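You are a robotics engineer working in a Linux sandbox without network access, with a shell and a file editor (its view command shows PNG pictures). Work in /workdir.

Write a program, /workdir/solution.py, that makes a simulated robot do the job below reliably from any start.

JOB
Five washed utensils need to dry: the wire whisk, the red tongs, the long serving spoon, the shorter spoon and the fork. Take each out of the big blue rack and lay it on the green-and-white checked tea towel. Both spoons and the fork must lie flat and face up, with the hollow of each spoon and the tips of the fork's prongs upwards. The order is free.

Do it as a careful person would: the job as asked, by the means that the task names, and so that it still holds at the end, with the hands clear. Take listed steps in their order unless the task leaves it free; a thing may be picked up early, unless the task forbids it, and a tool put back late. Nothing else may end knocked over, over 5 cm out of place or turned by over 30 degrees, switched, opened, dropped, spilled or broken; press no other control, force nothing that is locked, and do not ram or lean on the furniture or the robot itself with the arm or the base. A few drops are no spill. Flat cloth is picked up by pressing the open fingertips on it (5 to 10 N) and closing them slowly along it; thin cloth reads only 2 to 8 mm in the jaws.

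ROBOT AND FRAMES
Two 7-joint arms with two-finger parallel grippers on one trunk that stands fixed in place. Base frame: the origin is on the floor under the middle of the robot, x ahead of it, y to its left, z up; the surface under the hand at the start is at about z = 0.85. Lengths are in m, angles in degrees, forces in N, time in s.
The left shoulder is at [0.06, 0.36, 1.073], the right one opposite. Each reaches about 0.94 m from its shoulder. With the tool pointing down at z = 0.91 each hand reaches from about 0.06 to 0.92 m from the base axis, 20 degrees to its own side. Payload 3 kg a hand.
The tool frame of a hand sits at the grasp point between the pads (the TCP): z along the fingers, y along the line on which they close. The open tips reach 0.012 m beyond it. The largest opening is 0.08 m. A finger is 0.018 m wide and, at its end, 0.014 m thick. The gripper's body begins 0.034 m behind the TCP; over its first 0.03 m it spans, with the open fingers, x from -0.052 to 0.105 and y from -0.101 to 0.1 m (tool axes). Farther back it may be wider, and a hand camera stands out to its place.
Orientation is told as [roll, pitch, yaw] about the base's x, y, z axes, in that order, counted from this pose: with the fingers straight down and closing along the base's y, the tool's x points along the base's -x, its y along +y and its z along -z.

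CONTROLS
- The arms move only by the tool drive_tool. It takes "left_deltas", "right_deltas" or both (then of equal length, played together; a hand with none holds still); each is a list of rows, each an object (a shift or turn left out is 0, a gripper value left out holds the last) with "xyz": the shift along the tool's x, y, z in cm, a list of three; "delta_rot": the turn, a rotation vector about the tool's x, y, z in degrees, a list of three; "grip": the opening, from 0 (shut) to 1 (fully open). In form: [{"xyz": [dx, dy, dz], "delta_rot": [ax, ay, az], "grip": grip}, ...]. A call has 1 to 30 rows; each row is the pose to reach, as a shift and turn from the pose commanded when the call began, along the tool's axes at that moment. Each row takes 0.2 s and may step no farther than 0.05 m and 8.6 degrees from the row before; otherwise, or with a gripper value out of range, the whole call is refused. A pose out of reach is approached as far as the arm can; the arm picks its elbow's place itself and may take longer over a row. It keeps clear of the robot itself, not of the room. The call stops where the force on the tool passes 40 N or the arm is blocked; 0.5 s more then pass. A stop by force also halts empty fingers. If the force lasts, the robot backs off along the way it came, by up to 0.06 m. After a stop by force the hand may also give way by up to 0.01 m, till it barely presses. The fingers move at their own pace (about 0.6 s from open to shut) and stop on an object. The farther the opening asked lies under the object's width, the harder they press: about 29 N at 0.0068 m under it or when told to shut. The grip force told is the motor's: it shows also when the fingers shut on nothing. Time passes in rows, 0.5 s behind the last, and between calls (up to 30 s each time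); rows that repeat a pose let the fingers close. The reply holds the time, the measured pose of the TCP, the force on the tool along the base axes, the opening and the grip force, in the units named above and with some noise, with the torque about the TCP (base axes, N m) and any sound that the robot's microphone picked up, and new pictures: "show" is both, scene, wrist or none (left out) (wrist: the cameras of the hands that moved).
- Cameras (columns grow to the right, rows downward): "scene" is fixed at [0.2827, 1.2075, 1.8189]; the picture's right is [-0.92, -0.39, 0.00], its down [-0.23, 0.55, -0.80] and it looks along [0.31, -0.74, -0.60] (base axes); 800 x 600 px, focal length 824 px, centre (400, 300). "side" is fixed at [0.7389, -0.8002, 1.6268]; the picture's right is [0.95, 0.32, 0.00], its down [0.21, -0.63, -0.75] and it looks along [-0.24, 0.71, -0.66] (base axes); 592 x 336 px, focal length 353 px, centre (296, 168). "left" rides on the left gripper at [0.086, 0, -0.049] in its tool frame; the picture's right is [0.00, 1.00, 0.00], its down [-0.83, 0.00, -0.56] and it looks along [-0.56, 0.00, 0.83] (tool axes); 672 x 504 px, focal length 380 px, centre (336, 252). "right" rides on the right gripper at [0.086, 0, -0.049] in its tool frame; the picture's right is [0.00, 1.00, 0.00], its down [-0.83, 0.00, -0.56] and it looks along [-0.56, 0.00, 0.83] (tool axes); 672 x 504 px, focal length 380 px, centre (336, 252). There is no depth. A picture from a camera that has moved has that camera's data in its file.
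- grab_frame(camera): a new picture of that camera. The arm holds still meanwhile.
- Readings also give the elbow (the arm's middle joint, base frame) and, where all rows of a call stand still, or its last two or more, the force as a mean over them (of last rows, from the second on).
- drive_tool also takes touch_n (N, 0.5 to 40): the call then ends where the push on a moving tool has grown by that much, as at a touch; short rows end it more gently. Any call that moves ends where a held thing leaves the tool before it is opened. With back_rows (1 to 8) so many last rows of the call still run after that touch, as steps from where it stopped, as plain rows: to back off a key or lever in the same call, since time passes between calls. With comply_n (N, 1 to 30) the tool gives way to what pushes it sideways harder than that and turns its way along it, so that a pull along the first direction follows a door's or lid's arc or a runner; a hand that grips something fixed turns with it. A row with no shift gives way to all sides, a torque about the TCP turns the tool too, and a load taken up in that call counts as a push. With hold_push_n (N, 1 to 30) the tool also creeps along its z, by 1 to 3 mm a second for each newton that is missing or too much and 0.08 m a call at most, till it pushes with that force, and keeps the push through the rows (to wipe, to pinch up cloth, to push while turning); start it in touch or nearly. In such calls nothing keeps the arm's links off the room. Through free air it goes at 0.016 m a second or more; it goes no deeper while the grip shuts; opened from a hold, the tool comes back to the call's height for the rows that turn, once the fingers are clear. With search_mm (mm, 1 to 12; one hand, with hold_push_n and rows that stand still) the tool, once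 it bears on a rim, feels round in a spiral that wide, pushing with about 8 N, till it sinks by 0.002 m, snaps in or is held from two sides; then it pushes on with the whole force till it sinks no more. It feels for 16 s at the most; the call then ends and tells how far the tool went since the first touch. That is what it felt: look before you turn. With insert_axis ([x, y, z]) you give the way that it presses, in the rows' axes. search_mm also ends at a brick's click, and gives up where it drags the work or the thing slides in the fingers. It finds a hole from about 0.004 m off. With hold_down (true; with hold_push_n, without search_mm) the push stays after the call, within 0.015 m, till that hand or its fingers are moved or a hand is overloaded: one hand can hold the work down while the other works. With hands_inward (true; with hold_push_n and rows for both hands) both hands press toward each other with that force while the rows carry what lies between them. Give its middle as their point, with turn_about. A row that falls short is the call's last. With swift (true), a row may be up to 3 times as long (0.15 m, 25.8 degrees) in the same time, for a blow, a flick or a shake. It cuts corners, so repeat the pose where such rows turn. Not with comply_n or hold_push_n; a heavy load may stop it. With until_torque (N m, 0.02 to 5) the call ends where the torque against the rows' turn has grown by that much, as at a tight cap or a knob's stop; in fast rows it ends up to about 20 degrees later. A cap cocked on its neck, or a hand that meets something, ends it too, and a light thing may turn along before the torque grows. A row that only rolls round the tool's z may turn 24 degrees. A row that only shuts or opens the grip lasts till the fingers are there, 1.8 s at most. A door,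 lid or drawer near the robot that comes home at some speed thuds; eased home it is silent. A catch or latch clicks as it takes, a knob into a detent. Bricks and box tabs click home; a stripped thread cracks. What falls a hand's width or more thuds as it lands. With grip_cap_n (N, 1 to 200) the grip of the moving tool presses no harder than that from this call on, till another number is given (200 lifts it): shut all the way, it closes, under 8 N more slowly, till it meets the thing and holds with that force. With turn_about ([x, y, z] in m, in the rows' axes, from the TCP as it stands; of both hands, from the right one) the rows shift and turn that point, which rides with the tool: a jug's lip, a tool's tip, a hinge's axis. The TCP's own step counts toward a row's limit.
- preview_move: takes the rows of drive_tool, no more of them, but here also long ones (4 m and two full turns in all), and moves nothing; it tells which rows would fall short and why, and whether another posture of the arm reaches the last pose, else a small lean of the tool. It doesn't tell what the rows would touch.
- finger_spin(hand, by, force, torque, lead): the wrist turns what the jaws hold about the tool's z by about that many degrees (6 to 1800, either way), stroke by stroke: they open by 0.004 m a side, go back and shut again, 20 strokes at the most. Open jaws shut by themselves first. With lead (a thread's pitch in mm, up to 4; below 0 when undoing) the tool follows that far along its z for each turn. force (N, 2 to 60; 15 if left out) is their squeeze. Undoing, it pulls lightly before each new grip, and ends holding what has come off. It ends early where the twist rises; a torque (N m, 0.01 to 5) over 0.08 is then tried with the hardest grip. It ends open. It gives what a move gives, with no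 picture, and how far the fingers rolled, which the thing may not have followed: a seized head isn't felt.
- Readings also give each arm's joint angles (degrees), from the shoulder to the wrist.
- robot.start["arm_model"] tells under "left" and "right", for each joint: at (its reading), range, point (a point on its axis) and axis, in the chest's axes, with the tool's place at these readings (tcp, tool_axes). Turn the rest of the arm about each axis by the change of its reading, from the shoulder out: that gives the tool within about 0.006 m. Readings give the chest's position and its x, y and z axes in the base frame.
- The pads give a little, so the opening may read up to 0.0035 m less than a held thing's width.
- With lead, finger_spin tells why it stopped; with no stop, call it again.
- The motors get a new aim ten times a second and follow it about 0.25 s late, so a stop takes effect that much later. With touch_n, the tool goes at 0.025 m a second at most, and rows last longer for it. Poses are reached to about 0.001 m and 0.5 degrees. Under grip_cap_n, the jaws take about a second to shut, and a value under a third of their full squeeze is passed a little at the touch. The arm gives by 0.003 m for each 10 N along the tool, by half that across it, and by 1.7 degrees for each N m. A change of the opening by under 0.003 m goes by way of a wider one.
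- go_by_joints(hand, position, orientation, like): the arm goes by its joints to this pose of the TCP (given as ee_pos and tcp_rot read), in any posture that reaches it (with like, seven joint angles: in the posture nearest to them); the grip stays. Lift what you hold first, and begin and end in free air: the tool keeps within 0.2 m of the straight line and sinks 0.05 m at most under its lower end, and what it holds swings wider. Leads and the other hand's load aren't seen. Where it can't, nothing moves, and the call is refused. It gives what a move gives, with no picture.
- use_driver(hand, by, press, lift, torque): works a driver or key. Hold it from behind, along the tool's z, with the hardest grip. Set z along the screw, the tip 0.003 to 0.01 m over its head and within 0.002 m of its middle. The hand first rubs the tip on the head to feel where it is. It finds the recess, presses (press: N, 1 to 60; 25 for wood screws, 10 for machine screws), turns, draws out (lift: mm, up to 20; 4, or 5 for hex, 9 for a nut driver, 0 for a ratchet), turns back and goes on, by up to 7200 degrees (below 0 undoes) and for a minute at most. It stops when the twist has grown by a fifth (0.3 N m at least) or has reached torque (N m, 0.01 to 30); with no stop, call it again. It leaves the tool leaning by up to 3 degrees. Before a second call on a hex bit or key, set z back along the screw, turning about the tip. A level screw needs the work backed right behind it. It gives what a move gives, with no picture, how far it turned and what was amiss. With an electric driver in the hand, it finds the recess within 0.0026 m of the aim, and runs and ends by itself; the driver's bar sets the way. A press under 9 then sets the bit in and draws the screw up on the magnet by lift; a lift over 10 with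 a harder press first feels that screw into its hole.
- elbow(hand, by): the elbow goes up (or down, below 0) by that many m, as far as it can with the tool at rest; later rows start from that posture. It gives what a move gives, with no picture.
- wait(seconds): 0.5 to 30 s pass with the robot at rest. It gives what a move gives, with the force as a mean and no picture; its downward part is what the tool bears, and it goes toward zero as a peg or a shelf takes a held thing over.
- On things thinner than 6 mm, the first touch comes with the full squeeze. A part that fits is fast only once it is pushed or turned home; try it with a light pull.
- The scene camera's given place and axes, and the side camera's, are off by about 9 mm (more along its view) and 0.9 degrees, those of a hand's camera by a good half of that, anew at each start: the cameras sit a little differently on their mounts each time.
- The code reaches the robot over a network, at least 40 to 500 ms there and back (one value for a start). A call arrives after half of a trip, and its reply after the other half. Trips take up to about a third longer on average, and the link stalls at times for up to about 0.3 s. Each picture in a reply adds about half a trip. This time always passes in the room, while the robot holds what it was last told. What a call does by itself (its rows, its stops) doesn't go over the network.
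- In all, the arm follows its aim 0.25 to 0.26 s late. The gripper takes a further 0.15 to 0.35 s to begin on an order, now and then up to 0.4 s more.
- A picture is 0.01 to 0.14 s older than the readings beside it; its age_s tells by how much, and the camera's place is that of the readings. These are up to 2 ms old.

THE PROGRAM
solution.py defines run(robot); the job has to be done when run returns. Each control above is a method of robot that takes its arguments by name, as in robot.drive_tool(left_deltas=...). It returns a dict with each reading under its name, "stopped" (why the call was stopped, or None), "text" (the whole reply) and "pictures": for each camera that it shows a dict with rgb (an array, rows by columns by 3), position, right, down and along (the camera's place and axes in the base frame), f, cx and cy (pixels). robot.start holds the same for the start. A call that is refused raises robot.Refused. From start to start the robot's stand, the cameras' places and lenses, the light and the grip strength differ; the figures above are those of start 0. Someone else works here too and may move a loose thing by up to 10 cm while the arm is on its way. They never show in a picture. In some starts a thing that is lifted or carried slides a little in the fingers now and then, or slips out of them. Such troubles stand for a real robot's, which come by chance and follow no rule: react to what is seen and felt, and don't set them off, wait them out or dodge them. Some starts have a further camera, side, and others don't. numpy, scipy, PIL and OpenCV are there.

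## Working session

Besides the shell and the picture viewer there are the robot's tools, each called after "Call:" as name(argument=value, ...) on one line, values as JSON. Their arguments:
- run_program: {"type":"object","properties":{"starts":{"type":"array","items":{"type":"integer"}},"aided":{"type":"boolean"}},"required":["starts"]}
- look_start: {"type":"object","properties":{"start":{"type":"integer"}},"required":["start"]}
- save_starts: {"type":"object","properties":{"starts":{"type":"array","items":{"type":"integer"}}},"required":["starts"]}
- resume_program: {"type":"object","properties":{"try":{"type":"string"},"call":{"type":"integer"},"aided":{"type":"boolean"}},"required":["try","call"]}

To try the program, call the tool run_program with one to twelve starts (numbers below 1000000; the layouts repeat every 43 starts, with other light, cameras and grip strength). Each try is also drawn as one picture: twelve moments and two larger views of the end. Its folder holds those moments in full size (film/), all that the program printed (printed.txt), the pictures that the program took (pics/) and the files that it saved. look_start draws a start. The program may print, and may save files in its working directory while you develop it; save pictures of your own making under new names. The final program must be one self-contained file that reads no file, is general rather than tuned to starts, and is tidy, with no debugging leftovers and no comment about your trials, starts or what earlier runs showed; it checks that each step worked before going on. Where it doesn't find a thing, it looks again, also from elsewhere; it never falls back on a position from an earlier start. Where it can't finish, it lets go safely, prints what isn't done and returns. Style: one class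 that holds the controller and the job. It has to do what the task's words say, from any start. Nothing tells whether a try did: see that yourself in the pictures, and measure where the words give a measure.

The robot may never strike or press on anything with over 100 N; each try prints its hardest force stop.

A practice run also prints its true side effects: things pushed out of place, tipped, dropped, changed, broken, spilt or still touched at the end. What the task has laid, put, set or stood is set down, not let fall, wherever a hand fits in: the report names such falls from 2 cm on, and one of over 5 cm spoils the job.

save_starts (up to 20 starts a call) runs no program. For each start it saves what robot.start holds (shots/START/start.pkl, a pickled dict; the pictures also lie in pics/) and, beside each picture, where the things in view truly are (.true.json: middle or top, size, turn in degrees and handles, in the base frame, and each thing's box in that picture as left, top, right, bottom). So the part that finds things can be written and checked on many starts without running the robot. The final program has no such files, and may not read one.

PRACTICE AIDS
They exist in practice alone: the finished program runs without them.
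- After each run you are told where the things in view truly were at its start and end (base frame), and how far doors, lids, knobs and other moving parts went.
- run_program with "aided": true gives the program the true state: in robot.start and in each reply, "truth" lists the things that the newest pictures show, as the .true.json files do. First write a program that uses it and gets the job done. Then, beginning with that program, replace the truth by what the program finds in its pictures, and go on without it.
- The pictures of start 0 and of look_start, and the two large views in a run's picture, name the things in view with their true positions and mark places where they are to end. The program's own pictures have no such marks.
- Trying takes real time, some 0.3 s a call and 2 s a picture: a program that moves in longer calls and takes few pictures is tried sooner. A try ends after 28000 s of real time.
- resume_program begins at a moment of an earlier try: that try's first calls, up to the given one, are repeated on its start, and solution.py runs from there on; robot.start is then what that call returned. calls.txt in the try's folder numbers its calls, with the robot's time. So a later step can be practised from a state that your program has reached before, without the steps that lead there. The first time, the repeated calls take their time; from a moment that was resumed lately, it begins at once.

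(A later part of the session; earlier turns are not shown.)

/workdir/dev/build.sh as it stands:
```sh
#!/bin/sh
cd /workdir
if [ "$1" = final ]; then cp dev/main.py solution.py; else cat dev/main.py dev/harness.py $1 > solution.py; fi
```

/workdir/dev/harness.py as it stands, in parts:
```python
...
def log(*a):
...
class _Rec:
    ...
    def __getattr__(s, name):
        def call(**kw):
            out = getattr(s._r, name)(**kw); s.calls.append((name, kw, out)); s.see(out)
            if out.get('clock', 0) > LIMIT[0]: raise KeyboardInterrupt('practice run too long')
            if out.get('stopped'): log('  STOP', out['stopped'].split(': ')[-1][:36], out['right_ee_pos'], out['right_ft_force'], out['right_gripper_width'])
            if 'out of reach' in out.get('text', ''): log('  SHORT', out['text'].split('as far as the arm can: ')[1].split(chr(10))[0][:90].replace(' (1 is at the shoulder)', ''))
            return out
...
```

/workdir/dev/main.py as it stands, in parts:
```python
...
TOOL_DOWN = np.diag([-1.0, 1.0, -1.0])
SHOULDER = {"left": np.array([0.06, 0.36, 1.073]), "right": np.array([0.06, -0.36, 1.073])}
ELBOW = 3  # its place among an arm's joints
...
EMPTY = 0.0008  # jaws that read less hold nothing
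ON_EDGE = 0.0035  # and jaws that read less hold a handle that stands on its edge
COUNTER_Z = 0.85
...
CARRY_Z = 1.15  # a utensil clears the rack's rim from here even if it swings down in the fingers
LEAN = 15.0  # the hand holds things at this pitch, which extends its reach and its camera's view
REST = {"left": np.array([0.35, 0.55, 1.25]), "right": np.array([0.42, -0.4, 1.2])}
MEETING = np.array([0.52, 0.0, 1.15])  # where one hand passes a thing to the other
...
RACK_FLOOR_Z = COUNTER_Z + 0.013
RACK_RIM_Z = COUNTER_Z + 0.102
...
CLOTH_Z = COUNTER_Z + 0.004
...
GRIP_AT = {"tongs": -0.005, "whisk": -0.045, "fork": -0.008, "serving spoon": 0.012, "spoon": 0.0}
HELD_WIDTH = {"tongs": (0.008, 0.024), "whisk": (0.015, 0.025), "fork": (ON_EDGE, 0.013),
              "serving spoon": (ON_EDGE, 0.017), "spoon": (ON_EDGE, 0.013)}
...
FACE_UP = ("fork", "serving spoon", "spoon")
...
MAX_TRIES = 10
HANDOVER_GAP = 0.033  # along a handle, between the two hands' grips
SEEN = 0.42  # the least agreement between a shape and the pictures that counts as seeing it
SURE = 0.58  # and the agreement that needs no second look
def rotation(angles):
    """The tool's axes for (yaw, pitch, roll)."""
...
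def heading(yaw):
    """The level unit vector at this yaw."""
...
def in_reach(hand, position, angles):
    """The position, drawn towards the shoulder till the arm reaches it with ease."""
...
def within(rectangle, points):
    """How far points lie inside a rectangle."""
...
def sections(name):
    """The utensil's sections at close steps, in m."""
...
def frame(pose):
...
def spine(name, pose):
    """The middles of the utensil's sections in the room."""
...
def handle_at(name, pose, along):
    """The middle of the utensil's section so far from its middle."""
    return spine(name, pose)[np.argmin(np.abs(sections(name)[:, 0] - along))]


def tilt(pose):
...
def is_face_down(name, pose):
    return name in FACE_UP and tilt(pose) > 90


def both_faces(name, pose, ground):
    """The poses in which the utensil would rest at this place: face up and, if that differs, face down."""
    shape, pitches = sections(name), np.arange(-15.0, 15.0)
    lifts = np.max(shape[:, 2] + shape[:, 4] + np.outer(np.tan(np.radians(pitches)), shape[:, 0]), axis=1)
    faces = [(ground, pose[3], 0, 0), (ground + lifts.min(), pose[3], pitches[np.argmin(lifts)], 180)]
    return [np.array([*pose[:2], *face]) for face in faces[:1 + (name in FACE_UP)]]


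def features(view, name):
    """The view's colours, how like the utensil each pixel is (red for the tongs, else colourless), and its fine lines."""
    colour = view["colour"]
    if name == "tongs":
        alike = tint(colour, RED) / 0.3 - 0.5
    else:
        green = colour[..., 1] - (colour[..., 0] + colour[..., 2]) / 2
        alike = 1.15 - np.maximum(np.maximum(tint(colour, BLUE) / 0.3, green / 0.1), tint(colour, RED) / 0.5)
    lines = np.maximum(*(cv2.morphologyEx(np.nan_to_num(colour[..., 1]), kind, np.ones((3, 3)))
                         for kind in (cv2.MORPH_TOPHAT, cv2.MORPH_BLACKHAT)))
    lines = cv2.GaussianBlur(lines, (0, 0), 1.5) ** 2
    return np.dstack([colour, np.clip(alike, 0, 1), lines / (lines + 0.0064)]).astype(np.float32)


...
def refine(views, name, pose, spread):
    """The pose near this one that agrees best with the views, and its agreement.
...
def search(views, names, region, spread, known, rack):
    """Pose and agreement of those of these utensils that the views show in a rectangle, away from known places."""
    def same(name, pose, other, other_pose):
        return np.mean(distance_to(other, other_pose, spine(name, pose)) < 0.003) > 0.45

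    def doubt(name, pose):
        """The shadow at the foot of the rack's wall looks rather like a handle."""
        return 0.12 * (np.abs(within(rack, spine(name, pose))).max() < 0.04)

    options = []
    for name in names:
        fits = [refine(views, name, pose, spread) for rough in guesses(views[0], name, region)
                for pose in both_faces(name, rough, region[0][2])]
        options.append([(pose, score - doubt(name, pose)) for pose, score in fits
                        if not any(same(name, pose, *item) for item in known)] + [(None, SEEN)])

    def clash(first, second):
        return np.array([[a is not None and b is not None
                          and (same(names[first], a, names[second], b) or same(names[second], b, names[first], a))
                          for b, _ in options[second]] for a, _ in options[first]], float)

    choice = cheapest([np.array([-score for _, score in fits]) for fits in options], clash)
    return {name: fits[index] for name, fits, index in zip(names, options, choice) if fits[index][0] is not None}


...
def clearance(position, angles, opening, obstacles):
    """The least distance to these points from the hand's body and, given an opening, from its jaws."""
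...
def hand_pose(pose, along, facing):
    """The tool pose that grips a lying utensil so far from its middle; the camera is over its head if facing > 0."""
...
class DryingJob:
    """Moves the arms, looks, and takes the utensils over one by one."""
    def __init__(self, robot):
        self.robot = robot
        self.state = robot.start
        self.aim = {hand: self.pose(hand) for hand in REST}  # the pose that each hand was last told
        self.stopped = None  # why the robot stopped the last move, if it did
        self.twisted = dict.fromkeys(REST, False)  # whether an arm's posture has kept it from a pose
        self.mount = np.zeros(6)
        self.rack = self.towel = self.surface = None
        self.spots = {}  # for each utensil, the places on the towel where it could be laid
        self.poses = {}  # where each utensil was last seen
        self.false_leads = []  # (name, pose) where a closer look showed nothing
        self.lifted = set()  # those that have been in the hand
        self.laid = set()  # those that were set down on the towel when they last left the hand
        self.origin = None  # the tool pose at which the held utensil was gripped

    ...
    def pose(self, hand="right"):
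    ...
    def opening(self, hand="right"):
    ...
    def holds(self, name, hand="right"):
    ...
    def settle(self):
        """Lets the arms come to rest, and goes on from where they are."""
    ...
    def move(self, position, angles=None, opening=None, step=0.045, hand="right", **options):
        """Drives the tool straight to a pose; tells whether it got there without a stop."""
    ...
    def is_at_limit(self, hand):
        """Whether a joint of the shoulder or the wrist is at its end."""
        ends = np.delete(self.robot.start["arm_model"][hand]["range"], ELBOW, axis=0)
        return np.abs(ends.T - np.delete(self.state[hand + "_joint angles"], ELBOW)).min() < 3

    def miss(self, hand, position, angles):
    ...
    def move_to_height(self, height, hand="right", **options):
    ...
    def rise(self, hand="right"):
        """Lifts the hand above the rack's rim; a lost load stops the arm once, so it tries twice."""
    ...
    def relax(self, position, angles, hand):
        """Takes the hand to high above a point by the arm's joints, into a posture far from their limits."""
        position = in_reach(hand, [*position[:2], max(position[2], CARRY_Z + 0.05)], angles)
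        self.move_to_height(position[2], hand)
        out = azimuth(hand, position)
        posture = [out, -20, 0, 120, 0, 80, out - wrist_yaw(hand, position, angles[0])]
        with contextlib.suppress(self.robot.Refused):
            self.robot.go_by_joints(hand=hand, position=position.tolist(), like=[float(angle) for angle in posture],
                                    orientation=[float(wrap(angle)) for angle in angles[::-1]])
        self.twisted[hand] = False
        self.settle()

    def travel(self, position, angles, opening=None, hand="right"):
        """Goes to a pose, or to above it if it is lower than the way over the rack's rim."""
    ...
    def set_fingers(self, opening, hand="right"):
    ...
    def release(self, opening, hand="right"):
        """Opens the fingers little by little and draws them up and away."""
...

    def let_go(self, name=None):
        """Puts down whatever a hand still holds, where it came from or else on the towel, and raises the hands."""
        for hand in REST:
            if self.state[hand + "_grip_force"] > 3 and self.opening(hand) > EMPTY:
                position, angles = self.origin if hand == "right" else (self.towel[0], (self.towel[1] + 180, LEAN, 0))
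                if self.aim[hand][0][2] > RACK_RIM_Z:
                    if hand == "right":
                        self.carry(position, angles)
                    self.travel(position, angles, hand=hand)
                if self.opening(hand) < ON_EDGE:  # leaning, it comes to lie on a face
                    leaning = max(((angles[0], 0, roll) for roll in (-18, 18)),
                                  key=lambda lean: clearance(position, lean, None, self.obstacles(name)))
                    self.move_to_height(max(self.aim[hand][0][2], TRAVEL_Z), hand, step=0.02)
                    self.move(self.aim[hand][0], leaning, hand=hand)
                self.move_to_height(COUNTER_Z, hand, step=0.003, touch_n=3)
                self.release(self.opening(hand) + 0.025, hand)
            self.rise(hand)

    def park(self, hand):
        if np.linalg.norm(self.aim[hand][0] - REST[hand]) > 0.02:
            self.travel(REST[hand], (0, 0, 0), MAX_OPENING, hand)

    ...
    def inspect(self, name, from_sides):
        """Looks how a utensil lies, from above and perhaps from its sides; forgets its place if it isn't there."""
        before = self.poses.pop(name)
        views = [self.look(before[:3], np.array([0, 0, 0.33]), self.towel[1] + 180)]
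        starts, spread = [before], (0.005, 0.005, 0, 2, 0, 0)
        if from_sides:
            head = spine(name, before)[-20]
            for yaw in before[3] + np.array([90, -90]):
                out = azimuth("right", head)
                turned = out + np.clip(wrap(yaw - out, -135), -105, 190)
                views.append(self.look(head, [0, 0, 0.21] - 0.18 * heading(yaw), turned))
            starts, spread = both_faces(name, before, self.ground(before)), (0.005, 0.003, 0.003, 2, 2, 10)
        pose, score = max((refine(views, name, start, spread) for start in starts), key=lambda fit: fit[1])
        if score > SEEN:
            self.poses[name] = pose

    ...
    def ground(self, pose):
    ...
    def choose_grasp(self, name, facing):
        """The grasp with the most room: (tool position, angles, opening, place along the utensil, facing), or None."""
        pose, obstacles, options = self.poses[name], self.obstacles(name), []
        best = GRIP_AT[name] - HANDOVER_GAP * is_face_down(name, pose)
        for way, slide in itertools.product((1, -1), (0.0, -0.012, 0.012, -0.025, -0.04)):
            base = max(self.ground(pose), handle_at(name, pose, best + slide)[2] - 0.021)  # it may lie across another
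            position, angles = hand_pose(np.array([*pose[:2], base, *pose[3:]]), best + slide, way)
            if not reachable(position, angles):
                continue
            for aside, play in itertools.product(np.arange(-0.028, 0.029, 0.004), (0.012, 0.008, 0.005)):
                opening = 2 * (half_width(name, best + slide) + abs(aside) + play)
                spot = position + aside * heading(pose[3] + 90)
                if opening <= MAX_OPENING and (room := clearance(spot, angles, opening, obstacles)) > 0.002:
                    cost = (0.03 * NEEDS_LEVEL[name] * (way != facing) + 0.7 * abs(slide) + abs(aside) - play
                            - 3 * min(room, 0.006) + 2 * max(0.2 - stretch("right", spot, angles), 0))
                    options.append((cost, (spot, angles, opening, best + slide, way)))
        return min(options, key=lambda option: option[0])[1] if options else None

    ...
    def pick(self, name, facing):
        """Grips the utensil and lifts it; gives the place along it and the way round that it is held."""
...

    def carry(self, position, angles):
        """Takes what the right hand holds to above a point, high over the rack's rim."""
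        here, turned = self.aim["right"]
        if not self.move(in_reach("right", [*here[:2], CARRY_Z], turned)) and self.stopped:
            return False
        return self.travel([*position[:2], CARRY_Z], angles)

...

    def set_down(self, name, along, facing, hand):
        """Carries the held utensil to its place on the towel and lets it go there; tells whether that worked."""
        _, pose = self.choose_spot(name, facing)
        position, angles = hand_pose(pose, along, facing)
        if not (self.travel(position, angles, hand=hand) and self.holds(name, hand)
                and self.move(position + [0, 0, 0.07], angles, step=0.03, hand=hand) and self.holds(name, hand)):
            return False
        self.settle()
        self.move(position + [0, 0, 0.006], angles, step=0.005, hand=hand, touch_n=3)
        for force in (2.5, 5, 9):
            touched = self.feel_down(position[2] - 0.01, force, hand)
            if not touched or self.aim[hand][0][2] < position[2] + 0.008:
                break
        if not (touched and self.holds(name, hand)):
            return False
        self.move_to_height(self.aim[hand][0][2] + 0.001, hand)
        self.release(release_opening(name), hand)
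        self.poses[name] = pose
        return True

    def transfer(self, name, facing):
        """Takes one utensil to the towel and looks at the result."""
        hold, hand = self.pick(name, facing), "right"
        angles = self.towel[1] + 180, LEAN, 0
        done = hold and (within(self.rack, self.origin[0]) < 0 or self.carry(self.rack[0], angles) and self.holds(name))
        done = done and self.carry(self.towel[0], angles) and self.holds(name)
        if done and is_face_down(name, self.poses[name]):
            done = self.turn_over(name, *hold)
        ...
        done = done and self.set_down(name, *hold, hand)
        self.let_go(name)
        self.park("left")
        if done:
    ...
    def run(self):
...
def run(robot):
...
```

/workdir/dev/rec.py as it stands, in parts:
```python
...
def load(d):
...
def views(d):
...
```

View /workdir/runs/015_start19/film.png

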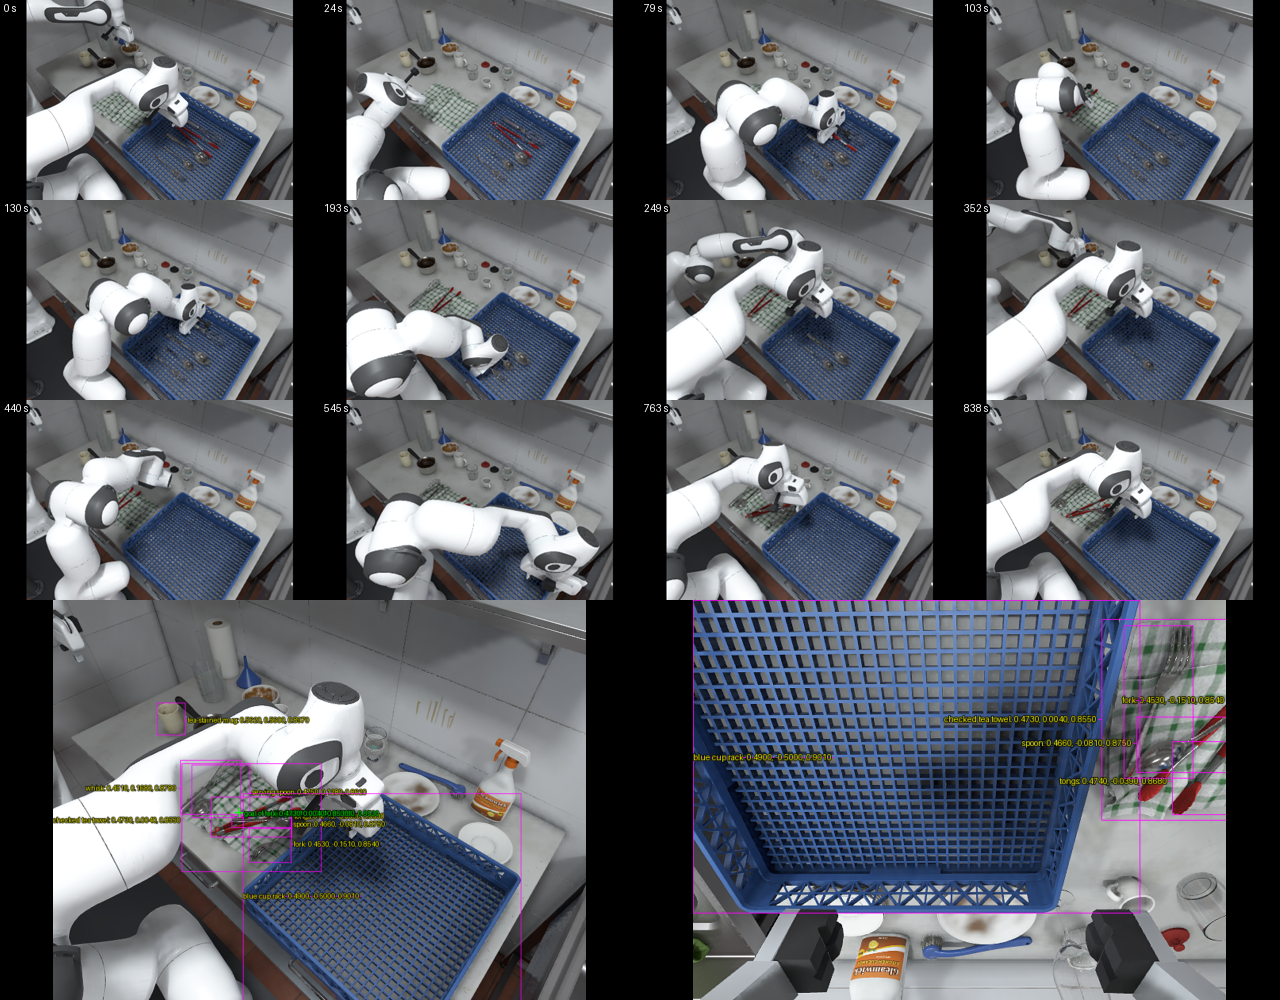

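```bash
cd /workdir; python3 dev/calls.py 015_start18 327 343 | cut -c1-150; grep -E "^\[(32[4-9]|33|34[0-5])[0-9]?\].*TRUTH" runs/015_start18/log.txt | cut -c1-130; python3 - <<'E'
import pickle,numpy as np
C=pickle.load(open('/workdir/runs/015_start19/rec.pkl','rb'))
for i in list(range(105,120))+list(range(200,216)):
    n,k,o=C[i]
    if 'left_deltas' in k or n=='go_by_joints' or i in(105,): print(i,n[:5],np.round(o['left_ee_pos'],2),np.round(o['left_tcp_rot']),np.round(o['left_joint angles']),np.round(o['right_joint angles']) if i==105 else '')
print(C[0][2]['arm_model']['left']['range'])
E
```

```text
327 drive {'right_deltas': 1} r:[0.538,-0.301,1.151] [0,15,-173] w0.0086 F[0,-1,0]  
328 drive {'right_deltas': 12} r:[0.521,0.203,1.15] [0,15,-173] w0.0086 F[0,0,0]  
329 drive {'right_deltas': 17} r:[0.521,0.167,1.15] [16,12,157] w0.0085 F[0,1,0]  
330 wait {'seconds': 0.5} r:[0.521,0.167,1.15] [16,12,157] w0.0085 F[0,0,0]  
331 drive {'right_deltas': 1} r:[0.506,0.148,1.15] [16,12,157] w0.0085 F[0,0,-1]  
332 drive {'right_deltas': 25} r:[0.519,0.017,1.15] [10,13,87] w0.0002 F[1,0,0] stopped in row 11 (right hand): the held thing left the tool 
333 wait {'seconds': 0.5} r:[0.519,0.018,1.149] [10,13,87] w0.0002 F[0,-1,1]  
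334 drive {'right_deltas': 16} r:[0.548,-0.217,1.021] [0,15,-34] w0.0002 F[1,1,0]  
335 drive {'right_deltas': 1} r:[0.548,-0.217,1.021] [0,15,-34] w0.0002 F[0,1,0]  
336 drive {'right_deltas': 4} r:[0.547,-0.216,1.022] [18,0,-34] w0.0002 F[1,0,-1]  
337 drive {'right_deltas': 29, 'touch_n': 3} r:[0.547,-0.216,0.935] [18,0,-34] w0.0002 F[0,0,0]  
338 drive {'right_deltas': 28, 'touch_n': 3} r:[0.547,-0.216,0.879] [18,0,-34] w0.0002 F[1,0,0] stopped in row 20 (right hand): the force on the tool 
339 wait {'seconds': 0.5} r:[0.547,-0.216,0.879] [18,0,-34] w0.0002 F[0,0,-1]  
340 drive {'right_deltas': 2} r:[0.547,-0.216,0.881] [18,0,-34] w0.0121 F[-1,1,5]  
341 drive {'right_deltas': 2} r:[0.548,-0.215,0.883] [18,0,-34] w0.0242 F[2,2,5]  
342 drive {'right_deltas': 4} r:[0.547,-0.216,0.904] [18,0,-34] w0.0248 F[0,1,-1]  
343 drive {'right_deltas': 4} r:[0.546,-0.217,1.021] [18,0,-34] w0.0248 F[0,-1,0]  
[329]   TRUTH spoon [0.493, 0.2, 1.143] -176.0 -> [0.495, 0.179, 1.143] 150.0 tilt 1
[332]   TRUTH serving spoon [0.53, 0.11, 0.862] 8.0 -> [0.532, 0.115, 0.862] 6.0 tilt 2
[332]   TRUTH spoon [0.479, 0.16, 1.144] 150.0 -> [0.572, 0.018, 0.864] 36.0 tilt 175
[332]   TRUTH fork [0.512, 0.064, 0.864] -175.0 -> [0.513, 0.059, 0.863] -175.0 tilt 1
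[333]   TRUTH fork [0.513, 0.059, 0.863] -175.0 -> [0.516, 0.045, 0.863] -172.0 tilt 4
[340]   TRUTH blue cup rack [0.54, -0.3, 0.901] -90.0 -> [0.537, -0.304, 0.901] -90.0 tilt 0
105 drive [0.35 0.55 1.25] [0. 0. 0.] [  1. -41. -22. 126. -15.  93. -17.] [ 49.  41. -29.  52.  31. 137. -63.]
107 drive [0.59 0.15 1.15] [-90.   0. -14.] [ 26.  15. -29. 112.  86. 108. -37.] 
108 drive [0.57 0.06 1.15] [-90.   0. -14.] [ 32.  12. -23. 116.  90.  97. -37.] 
111 drive [0.55 0.   1.15] [-90.   0. -14.] [ 39.  11. -24. 116.  94.  92. -36.] 
112 drive [0.55 0.   1.15] [-90.   0. -14.] [ 39.  11. -24. 116.  94.  92. -36.] 
116 drive [ 0.51 -0.07  1.09] [-45.   8. -94.] [ 43.  51. -17.  40.  33. 132. -51.] 
117 drive [ 0.46 -0.14  1.02] [  -0.   15. -174.] [  73.   15.  -21.  109.  -10.   49. -115.] 
118 drive [ 0.46 -0.14  0.94] [  -0.   15. -174.] [  71.   22.  -19.  113.  -10.   39. -113.] 
200 drive [0.56 0.   1.15] [-90.  -0. -15.] [127. -75. -85. 121.  19.  37.  -5.] 
204 drive [ 0.52 -0.03  1.11] [-59.   5. -70.] [164. -72. -92.  70. -14. 109.  -0.] 
206 drive [ 0.52 -0.03  1.11] [-59.   5. -70.] [164. -71. -93.  70. -12. 109.  -1.] 
209 drive [ 0.52 -0.03  1.11] [-59.   5. -70.] [164. -71. -93.  69. -12. 109.  -1.] 
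211 drive [ 0.52 -0.03  1.12] [-59.   5. -70.] [163. -70. -92.  70. -12. 109.  -1.] 
214 drive [ 0.52 -0.03  1.12] [-58.   5. -70.] [164. -70. -93.  69. -13. 109.  -1.] 
[[-164.0, 164.0], [-99.0, 99.0], [-164.0, 164.0], [6.0, 174.0], [-164.0, 164.0], [-33.0, 179.0], [-209.0, 119.0]]
```

```bash
cd /workdir; cat > dev/exp5.py <<'E'

# practice: how to get out of twisted postures
def _run(robot):
    job = DryingJob(robot)
    def show(tag, h): log(tag, np.round(job.state[h + '_ee_pos'], 2), np.round(job.state[h + '_tcp_rot']), np.round(job.state[h + '_joint angles']), np.round(job.state[h + '_elbow'], 2), job.state['clock'])
    def joints(tag, h, p, o, like):
        try: job.state = robot.go_by_joints(hand=h, position=list(p), orientation=list(o), **({'like': like} if like else {})); job.settle(); show(tag, h); return True
        except robot.Refused as e: log(tag, 'REFUSED', str(e)[:300]); return False
    def elbow(h, by):
        try: job.state = robot.elbow(hand=h, by=by); job.settle(); show(f'elbow {by}', h)
        except robot.Refused as e: log('elbow REFUSED', str(e)[:200])
    job.park('right'); job.park('left')
    job.move([0.56, 0.0, 1.15], (-15, 0, -90), hand='left'); show('meet', 'left')
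    elbow('left', -0.25)
    job.move([0.46, -0.1, 1.1], (-174, 15, 0), hand='left'); show('moved', 'left')
    joints('natural', 'left', [0.46, -0.1, 1.2], (0, 15, -174), [-49, -20, 0, 120, 0, 80, 125])
    elbow('left', 0.4)
    job.move([0.46, -0.1, 1.1], (-174, 15, 0), hand='left'); show('moved', 'left')
    job.park('left'); show('parked', 'left'); elbow('left', 0.4)
    job.move([0.48, -0.55, 1.2], (58, 15, 0)); show('start', 'right')
    joints('flip', 'right', [0.48, -0.55, 1.2], (0, 15, 58), [100, 35, -140, 120, 20, 76, -107])
    job.move([0.49, -0.5, 1.2], (187, 15, 0)); show('moved', 'right')
    elbow('right', 0.4)
    job.move([0.49, -0.5, 1.2], (187, 15, 0)); show('moved', 'right')
    joints('natural', 'right', [0.49, -0.5, 1.2], (0, 15, -173), [-18, -20, 0, 120, 0, 80, -205])
    job.move([0.49, -0.5, 1.2], (187, 15, 0)); show('moved', 'right')
    job.park('right'); show('parked', 'right')
    for x in (0.45, 0.52):
        job.move([x, 0, 1.15], (15, 0, 90)); show('giving', 'right'); job.park('right'); show('parked', 'right')
E
dev/build.sh dev/exp5.py
```

```text
(no output)
```

Call:
run_program(starts=[19], aided=true)

```text
start 19: the program ran to its end; ended at 90 s after 35 calls; force stops 0; side effects: none; picture: runs/016_start19/film.png
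truly, at the start (base frame, m): whisk middle [0.63, -0.48, 0.89], turned -90.0 degrees; checked tea towel middle [0.474, 0.0, 0.858]; tongs middle [0.575, -0.475, 0.878], turned -90.0 degrees; serving spoon middle [0.49, -0.48, 0.874], turned -90.0 degrees; spoon middle [0.42, -0.48, 0.872], turned -90.0 degrees; fork middle [0.35, -0.48, 0.874], turned -90.0 degrees; blue cup rack middle [0.49, -0.5, 0.901], turned -90.0 degrees; tumbler middle [0.79, 0.05, 0.896], turned -90.0 degrees; mug middle [0.83, 0.202, 0.897], turned -90.0 degrees; espresso cup middle [0.78, -0.1, 0.878], turned -110.0 degrees; milk pan middle [0.63, 0.44, 0.899], turned 90.0 degrees; right bench drawer middle [0.418, -0.483, 0.713], slid to 0.0 (shut 0.0, open 0.4)
truly, at the end (base frame, m): whisk middle [0.63, -0.48, 0.89], turned -90.0 degrees; checked tea towel middle [0.474, 0.0, 0.858]; tongs middle [0.575, -0.475, 0.878], turned -90.0 degrees; serving spoon middle [0.49, -0.48, 0.874], turned -90.0 degrees; spoon middle [0.42, -0.48, 0.872], turned -90.0 degrees; fork middle [0.35, -0.48, 0.874], turned -90.0 degrees; blue cup rack middle [0.49, -0.5, 0.901], turned -90.0 degrees; tea-stained mug middle [0.562, 0.56, 0.897], turned 85.0 degrees
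truly, parts that move: right bench drawer slides from 0 (shut) to 400 (open) mm: 0 at the start, 0 to 0 on the way, 0 at the end; middle bench drawer slides from 0 (shut) to 400 (open) mm: 0 at the start, 0 to 0 on the way, 0 at the end
```

```bash
cd /workdir; cut -c1-330 runs/016_start19/log.txt | sed -E 's/ +/ /g'
```

```text
[3] meet [0.56 0. 1.15] [-90. 0. -15.] [ 34. 13. -20. 114. 93. 93. -36.] [0.2 0.3 1.36] 8.7
[4] SHORT row 1
[5] elbow -0.25 [0.56 0. 1.15] [-90. 0. -15.] [ 84. 76. -95. 120. 162. 140. -5.] [0.17 0.06 1.16] 13.1
[7] moved [ 0.46 -0.1 1.1 ] [ -0. 15. -174.] [ 114. 93. -118. 104. 82. 103. -166.] [-0. 0.04 1.09] 22.0
[9] natural [ 0.46 -0.1 1.2 ] [ -0. 15. -174.] [ -19. 15. 81. 97. -30. 76. -107.] [0.18 0.32 1.37] 30.0
[10] SHORT row 1
[11] elbow 0.4 [ 0.46 -0.1 1.2 ] [ -0. 15. -174.] [ -14. 10. 72. 97. -24. 74. -111.] [0.16 0.3 1.38] 32.5
[12] moved [ 0.46 -0.1 1.1 ] [ 0. 15. -174.] [ -12. 13. 68. 109. -29. 61. -106.] [0.17 0.31 1.38] 34.6
[13] parked [0.35 0.55 1.25] [-0. -0. -0.] [-58. -39. 17. 127. 11. 91. -45.] [0.01 0.23 1.37] 40.0
[14] SHORT row 1
[15] elbow 0.4 [0.35 0.55 1.25] [-0. -0. -0.] [-48. -38. 10. 128. 7. 90. -40.] [-0.01 0.25 1.37] 42.6
[16] start [ 0.48 -0.55 1.2 ] [ 0. 15. 58.] [ 3. -17. -18. 117. -20. 84. -70.] [ 0.04 -0.39 1.4 ] 45.1
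[18] flip [ 0.48 -0.55 1.2 ] [ 0. 15. 58.] [ 93. 33. -126. 118. 12. 82. -97.] [ 0.12 -0.22 1.37] 50.7
[19] SHORT row 16 (row 16: joint 3, 7 at its end; short by 0.002 m and 8.0 deg
[20] moved [ 0.49 -0.5 1.2 ] [ 0. 15. 179.] [ 140. 29. -164. 132. 15. 64. -209.] [ 0.01 -0.29 1.38] 55.9
[21] SHORT row 1
[22] elbow 0.4 [ 0.49 -0.5 1.2 ] [ 0. 15. 179.] [ 140. 29. -164. 132. 15. 64. -209.] [ 0.01 -0.29 1.38] 58.2
[23] SHORT row 1 (row 1: joint 3, 7 at its end; short by 0.002 m and 8.0 degre
[24] moved [ 0.49 -0.5 1.2 ] [ 0. 15. 179.] [ 140. 29. -164. 132. 16. 64. -209.] [ 0.01 -0.29 1.38] 60.5
[26] natural [ 0.49 -0.5 1.2 ] [ 0. 15. -173.] [ 2. -29. -18. 132. -4. 63. -201.] [-0.03 -0.39 1.39] 66.9
[27] moved [ 0.49 -0.5 1.2 ] [ 0. 15. -173.] [ 2. -30. -18. 132. -4. 63. -201.] [-0.03 -0.39 1.39] 67.9
[30] relax (right) -> None z=1.1998 w=0.0799 0.0s
[31] parked [ 0.42 -0.4 1.2 ] [0. 0. 0.] [ -6. -36. 0. 133. 0. 82. -7.] [-0.05 -0.35 1.38] 76.7
[32] giving [ 0.45 -0. 1.15] [90. 0. 15.] [ 25. -4. -5. 135. 93. 86. -40.] [ 0.12 -0.34 1.39] 80.0
[33] parked [ 0.42 -0.4 1.2 ] [0. 0. 0.] [ -5. -36. -1. 133. -0. 82. -6.] [-0.06 -0.35 1.38] 83.4
[34] giving [ 0.52 -0. 1.15] [90. 0. 15.] [ 22. 6. -5. 122. 92. 89. -38.] [ 0.17 -0.33 1.38] 86.8
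[35] parked [ 0.42 -0.4 1.2 ] [0. 0. 0.] [ -4. -36. -2. 133. -1. 82. -6.] [-0.06 -0.35 1.38] 90.2
[35] END clock 90.2 cpu 0 {'tongs': 0, 'whisk': 0, 'fork': 0, 'serving spoon': 0, 'spoon': 0}
```

```bash
cd /workdir
python3 - <<'E'
s=open('/workdir/dev/main.py').read()
def rep(a,b,n=1):
    global s
    assert s.count(a)==n,(s.count(a),a)
    s=s.replace(a,b)
rep('''HELD_WIDTH = {"tongs": (0.008, 0.024), "whisk": (0.015, 0.025), "fork": (ON_EDGE, 0.013),''',
'''GRIP_AT_FACE_DOWN = {"fork": 0.05, "serving spoon": -0.045, "spoon": -0.045}  # where they then arch off the ground
HELD_WIDTH = {"tongs": (0.008, 0.024), "whisk": (0.015, 0.025), "fork": (ON_EDGE, 0.026),''')
rep('''HANDOVER_GAP = 0.033  # along a handle, between the two hands' grips
''','')
rep('''    return spine(name, pose)[np.argmin(np.abs(sections(name)[:, 0] - along))]
''','''    return spine(name, pose)[np.abs(sections(name)[:, 0] - along) < 0.002].mean(axis=0)
''')
rep('tilt(pose) > 90','tilt(pose) > 125')
a=s.index('def both_faces('); b=s.index('def features(')
s=s[:a]+'''def resting_poses(name, pose, ground):
    """The poses in which the utensil could rest at this place: face up, face down and, for the fork, on an edge."""
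    shape, pitches, poses = sections(name), np.arange(-15.0, 15.0), []
    for roll in (0, 180, 90, -90)[:4 if name == "fork" else 2 if name in FACE_UP else 1]:
        up = frame(np.array([0, 0, 0, 0, 0, roll]))[2]
        underside = shape[:, :3] @ up - shape[:, 3:5] @ np.abs(up[1:])
        lifts = np.max(np.outer(np.tan(np.radians(pitches)), shape[:, 0]) - underside, axis=1)
        rest = np.array([0, 0, ground + lifts.min(), pose[3], pitches[np.argmin(lifts)], roll] if roll
                        else [0, 0, ground, pose[3], 0, 0], float)
        rest[:2] = (handle_at(name, pose, 0.0) - handle_at(name, rest, 0.0))[:2]
        poses.append(rest)
    return poses


'''+s[b:]
rep('both_faces(name, rough, region[0][2])','resting_poses(name, rough, region[0][2])')
rep('both_faces(name, before, self.ground(before))','resting_poses(name, before, self.ground(before))')
rep('''        best = GRIP_AT[name] - HANDOVER_GAP * is_face_down(name, pose)
        for way, slide in itertools.product((1, -1), (0.0, -0.012, 0.012, -0.025, -0.04)):
            base = max(self.ground(pose), handle_at(name, pose, best + slide)[2] - 0.021)  # it may lie across another
            position, angles = hand_pose(np.array([*pose[:2], base, *pose[3:]]), best + slide, way)
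''','''        best, slides = ((GRIP_AT_FACE_DOWN[name], (0.0, -0.01, 0.01)) if is_face_down(name, pose)
                        else (GRIP_AT[name], (0.0, -0.012, 0.012, -0.025, -0.04)))
        for way, slide in itertools.product((1, -1), slides):
            handle = handle_at(name, pose, best + slide)
            base = max(self.ground(pose), handle[2] - 0.021)  # it may lie across another
            position, angles = hand_pose(np.array([*handle[:2], base, *pose[3:]]), 0.0, way)
''')
rep('''        ends = np.delete(self.robot.start["arm_model"][hand]["range"], ELBOW, axis=0)
        return np.abs(ends.T - np.delete(self.state[hand + "_joint angles"], ELBOW)).min() < 3
''','''        ends = np.transpose(self.robot.start["arm_model"][hand]["range"])
        at_end = np.abs(ends - self.state[hand + "_joint angles"]).min(axis=0) < 3
        return at_end.any() and not at_end[ELBOW]
''')
rep('"""Whether a joint of the shoulder or the wrist is at its end."""','"""Whether a joint of the shoulder or the wrist is at its end; for the elbow, no other posture would help."""')
rep('''        self.move_to_height(position[2], hand)
        out = azimuth''','''        self.robot.elbow(hand=hand, by=0.4)
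        self.move_to_height(position[2], hand)
        out = azimuth''')
a=s.index('    def let_go(self'); b=s.index('    def park(')
s=s[:a]+'''    def is_laden(self, hand):
        return self.state[hand + "_grip_force"] > 3 and self.opening(hand) > EMPTY

    def let_go(self, name=None):
        """Puts down whatever a hand still holds at a free place, and raises the hands."""
        for hand in REST:
            if self.is_laden(hand) and self.aim[hand][0][2] > RACK_RIM_Z:
                self.carry(*self.origin, hand)
                self.travel(*self.origin, hand=hand)
            on_edge = self.is_laden(hand) and self.opening(hand) < ON_EDGE
            if on_edge and self.rise(hand):  # set down leaning, it comes to lie on a face
                position, (yaw, _, _) = self.aim[hand]
                low, obstacles = np.array([*position[:2], RACK_FLOOR_Z + 0.025]), self.obstacles(name)
                self.move(position, max(((yaw, 0, roll) for roll in (-30, 30)),
                                        key=lambda angles: clearance(low, angles, None, obstacles)), hand=hand)
            if self.is_laden(hand):
                self.move_to_height(COUNTER_Z, hand, step=0.003, touch_n=3)
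                self.move_to_height(self.aim[hand][0][2] + 0.003, hand)
                self.release(self.opening(hand) + 0.02, hand)
            self.rise(hand)

'''+s[b:]
a=s.index('    def carry('); b=s.index('    def set_down(')
s=s[:a]+'''    def carry(self, position, angles, hand="right"):
        """Takes what the hand holds to above a point, high over the rack's rim."""
        here, turned = self.aim[hand]
        if not self.move(in_reach(hand, [*here[:2], CARRY_Z], turned), hand=hand) and self.stopped:
            return False
        return self.travel([*position[:2], CARRY_Z], angles, hand=hand)

    def turn_over(self, name, facing):
        """Passes the face-down utensil to the left hand, which takes it from its other side."""
        lying, (gripped, gripped_angles) = np.array([*self.poses[name][:5], 180.0]), self.origin
        giving, across = np.array([LEAN, 0.0, 90.0]), heading(gripped_angles[0] + 90)
        turn = rotation(giving) @ rotation(gripped_angles).T
        grip = handle_at(name, lying, GRIP_AT[name]) - gripped
        position = MEETING + turn @ (grip - grip @ across * across)
        axes = turn @ frame(lying) @ rotation(hand_pose(np.zeros(6), 0.0, facing)[1])
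        taking = Rotation.from_matrix(axes @ TOOL_DOWN).as_euler("ZYX", degrees=True)
        if not (self.carry(MEETING - [0, 0.1, 0], (LEAN, 0, 0)) and self.travel(MEETING, giving) and self.holds(name)
                and self.travel(position - 0.15 * axes[:, 2], taking, 0.04, "left")
                and self.move(position - 0.05 * axes[:, 2], taking, hand="left")):
            return False
        self.settle()
        if self.move(MEETING, giving) and self.move(position, taking, step=0.004, hand="left", touch_n=4):
            self.set_fingers(0.0, "left")
        giver, taker = ("right", "left") if self.holds(name, "left") else ("left", "right")
        self.set_fingers(0.04, giver)
        self.move(self.aim[giver][0] - 0.08 * rotation(self.aim[giver][1])[:, 2], step=0.015, hand=giver)
        self.park(giver)
        self.travel(MEETING + 0.25 * (SHOULDER[taker] - MEETING) * [1, 1, 0], (0, 0, 0), hand=taker)
        return self.holds(name, "left")

'''+s[b:]
rep('''        position, angles = hand_pose(pose, along, facing)
        if not (self.travel(position, angles, hand=hand)''','''        position, angles = hand_pose(pose, along, facing)
        if hand == "left":
            self.origin = position, angles
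        if not (self.travel(position, angles, hand=hand)''')
a=s.index('    def transfer('); b=s.index('        self.let_go(name)')
s=s[:a]+'''    def take_over(self, name, along, facing):
        """Takes the utensil in the right hand to its place on the towel; tells whether that worked."""
        if is_face_down(name, self.poses[name]):
            return self.turn_over(name, facing) and self.set_down(name, GRIP_AT[name], facing, "left")
        way = [self.rack[0], self.towel[0]] if within(self.rack, self.origin[0]) > 0 else [self.towel[0]]
        return (all(self.carry(point, (self.towel[1] + 180, LEAN, 0)) and self.holds(name) for point in way)
                and self.set_down(name, along, facing, "right"))

    def transfer(self, name, facing):
        """Moves one utensil to the towel and looks at the result."""
        hold = self.pick(name, facing)
        done = hold and self.take_over(name, *hold)
'''+s[b:]
rep('''        self.origin = None  # the tool pose at which the held utensil was gripped''','''        self.origin = None  # the tool pose at which the held utensil was gripped, or can else be put down''')
open('/workdir/dev/main.py','w').write(s)
h=open('/workdir/dev/harness.py').read()
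h=h.replace("            out = getattr(s._r, name)(**kw); s.calls","            try: out = getattr(s._r, name)(**kw)\n            except s.Refused as e: log('  REFUSED', name, str(e)[:200]); raise\n            s.calls")
h=h.replace("if 'out of reach' in out.get('text', ''):","if name != 'elbow' and 'out of reach' in out.get('text', ''):")
open('/workdir/dev/harness.py','w').write(h)
E
cat > dev/t22.py <<'E'
# replay inspect(from_sides) on recorded views: scores of each resting pose
import sys; sys.path.insert(0,'dev')
from rec import *
import main, glob,re
from main import *
for d in sys.argv[1:]:
    d='runs/'+d; V,info=views(d); out=[]
    L=open(d+'/log.txt').read()
    for c,name in re.findall(r'\[(\d+)\] inspect \((fork|spoon|serving spoon)\)',L):
        fits=re.findall(rf'\[{c}\]   fit {name} \(\[(.*?)\] (\S+)\)',L)
        if len(fits)<2: continue
        before=np.array(eval(max(fits,key=lambda f:float(f[1]))[0])); vs=[v for v in V if v['call']<=int(c)][-3:]; T=vs[-1]['truth'][name]
        if np.linalg.norm(before[:2]-T['centre'][:2])>0.05 or (name!='fork' and T['tilt']<30): continue
        R=[refine(vs,name,p,(0.005,0.003,0.003,2,2,10)) for p in resting_poses(name,before,RACK_FLOOR_Z if within(info['rack'],before[:3])>0 else CLOTH_Z)]
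        out.append(f"{c} {name[:3]} true{T['tilt']}: "+' '.join(f'{s:.2f}({tilt(p):.0f})' for p,s in R))
    print(d,' | '.join(out[:7]))
E
python3 -c "
import sys; sys.path.insert(0,'dev')
from main import *
np.set_printoptions(precision=4,suppress=True)
for n in FACE_UP: print(n,np.array(resting_poses(n,np.zeros(6),0.0)))"
python3 dev/t22.py 015_start18 015_start19 014_start3 014_start13 014_start17 013_start1 013_start12 013_start14; python3 dev/pc.py 3 015_start18:516 015_start18:522 015_start18:526
```

```text
fork [[  0.       0.       0.       0.       0.       0.    ]
 [ -0.0009   0.       0.0122   0.      -5.     180.    ]
 [  0.       0.0106   0.0096   0.      -3.      90.    ]
 [  0.      -0.0106   0.0096   0.      -3.     -90.    ]]
serving spoon [[  0.       0.       0.       0.       0.       0.    ]
 [ -0.0017   0.       0.0186   0.      -6.     180.    ]]
spoon [[  0.       0.       0.       0.       0.       0.    ]
 [ -0.0017   0.       0.0155   0.      -7.     180.    ]]
runs/015_start18 132 for true0: 0.99(1) 0.66(168) 0.60(99) 0.64(104) | 388 spo true174: 0.65(10) 0.52(175) | 407 for true4: 0.53(7) 0.34(166) 0.40(90) 0.36(97) | 526 for true104: 0.62(16) 0.54(170) 0.70(108) 0.48(77) | 535 spo true176: 0.64(7) 0.74(174) | 555 for true104: 0.61(24) 0.55(168) 0.69(108) 0.50(110) | 585 for true104: 0.61(17) 0.56(173) 0.71(107) 0.46(99)
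runs/015_start19 279 for true175: 0.42(2) 0.51(157) 0.48(83) 0.39(99) | 288 ser true180: 0.50(6) 0.63(176) | 355 ser true179: 0.42(14) 0.59(176)
runs/014_start3 
runs/014_start13 121 for true3: 0.90(3) 0.65(173) 0.60(102) 0.60(114) | 201 for true2: 0.82(4) 0.55(169) 0.56(102) 0.56(102) | 259 spo true149: 0.58(6) 0.66(173) | 549 for true1: 0.81(2) 0.63(170) 0.54(103) 0.51(78) | 575 for true1: 0.81(1) 0.62(170) 0.55(111) 0.51(98) | 601 for true1: 0.81(1) 0.63(170) 0.52(97) 0.50(87)
runs/014_start17 115 for true0: 1.02(2) 0.68(169) 0.63(94) 0.66(102) | 148 for true0: 1.02(1) 0.71(169) 0.62(97) 0.67(102) | 213 spo true177: 0.71(10) 0.91(177) | 297 spo true177: 0.72(12) 0.91(176) | 437 for true1: 0.77(2) 0.54(175) 0.49(108) 0.47(101) | 462 for true1: 0.78(1) 0.56(176) 0.50(113) 0.48(101) | 487 for true1: 0.79(1) 0.55(176) 0.49(97) 0.48(102)
runs/013_start1 245 for true1: 0.73(2) 0.55(171) 0.51(105) 0.49(125)
runs/013_start12 236 for true3: 0.84(3) 0.80(175) 0.56(126) 0.57(126)
runs/013_start14 217 for true1: 0.75(2) 0.57(179) 0.52(115) 0.52(126)
```

View /workdir/dev/v.png

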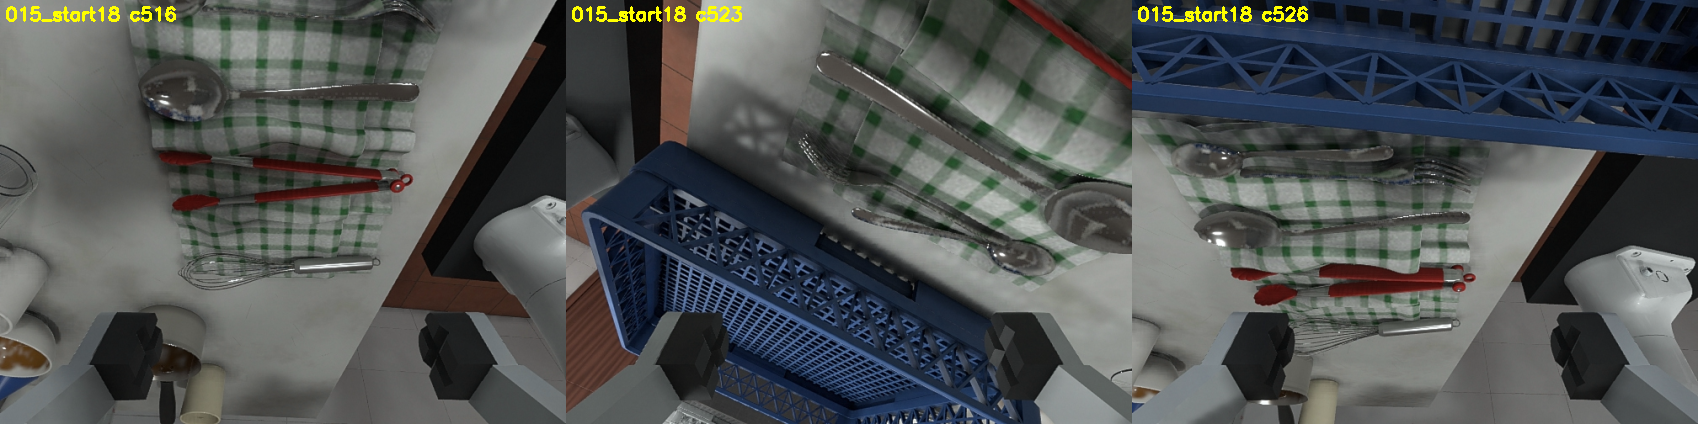

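```bash
cd /workdir; python3 - <<'E'
s=open('/workdir/dev/main.py').read()
def rep(a,b,n=1):
    global s
    assert s.count(a)==n,(s.count(a),a)
    s=s.replace(a,b)
rep('''        pose, score = max((refine(views, name, start, spread) for start in starts), key=lambda fit: fit[1])
''','''        fits = [refine(views, name, start, spread) for start in starts]
        pose, score = max(fits, key=lambda fit: fit[1] + 0.04 * (fit is fits[0]))  # face up is the likeliest
''')
open('/workdir/dev/main.py','w').write(s)
E
cat > dev/exp6.py <<'E'

# practice: drop the spoons and the fork on purpose into the free part of the rack, and let the program recover
def _run(robot):
    LIMIT[0] = 1300
    job = DryingJob(robot); rng = np.random.default_rng(int(abs(robot.start['right_ee_pos'][0]) * 1e4))
    drops = {'fork': 2, 'serving spoon': 1, 'spoon': 1}; pick = job.pick
    def dropping(name, facing):
        hold = pick(name, facing)
        if hold and drops.get(name, 0) > 0 and not is_face_down(name, job.poses[name]):
            drops[name] -= 1
            p, a = job.aim['right']; roll = rng.choice([-1, 1]) * rng.uniform(85, 105)
            job.move([*p[:2], CARRY_Z]); spot = job.rack[0] + [0.04, 0, 0]
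            job.travel([*spot[:2], CARRY_Z], (0, 0, 0)); job.move([*spot[:2], CARRY_Z], (0, 0, roll)); job.move([*spot[:2], 1.05])
            log('DROP', name, round(roll)); job.set_fingers(0.05); job.settle(); job.move([*spot[:2], CARRY_Z]); job.move(job.aim['right'][0], (0, 0, 0))
            return None
        return hold
    job.pick = dropping
    job.run()
E
cat > dev/seq.sh <<'E'
#!/bin/sh
# dev/seq.sh 017 [skip lines] [max chars]: compact sequence of steps per run
for d in runs/$1_*; do echo == $d; grep -E "DROP|SHORT.*end|REFUSED|Traceback|Error|\] (pick|set_down|turn_over|pull_clear|search|relax|inspect)|END" $d/log.txt | sed -E 's/ +/ /g; s/\|.*//; s/[0-9.]+s$//; s/z=[0-9.]+ //; s/-> None (LOST|done|waiting)/\1/; s/serving spoon/SV/g; s/ w=0.0/ w/; s/inspect/insp/; s/set_down \((\S+) .* (right|left)\) -> (True|False).*/set \1 \2 \3/; s/[]()[]//g; s/ -> / /' | cut -c1-110 | awk "NR>${2:-7}" | tr '\n' ';' | cut -c1-${3:-2600}; echo; done
E
chmod +x dev/seq.sh; dev/build.sh dev/exp6.py; python3 -c "import solution"
```

```text
(no output)
```

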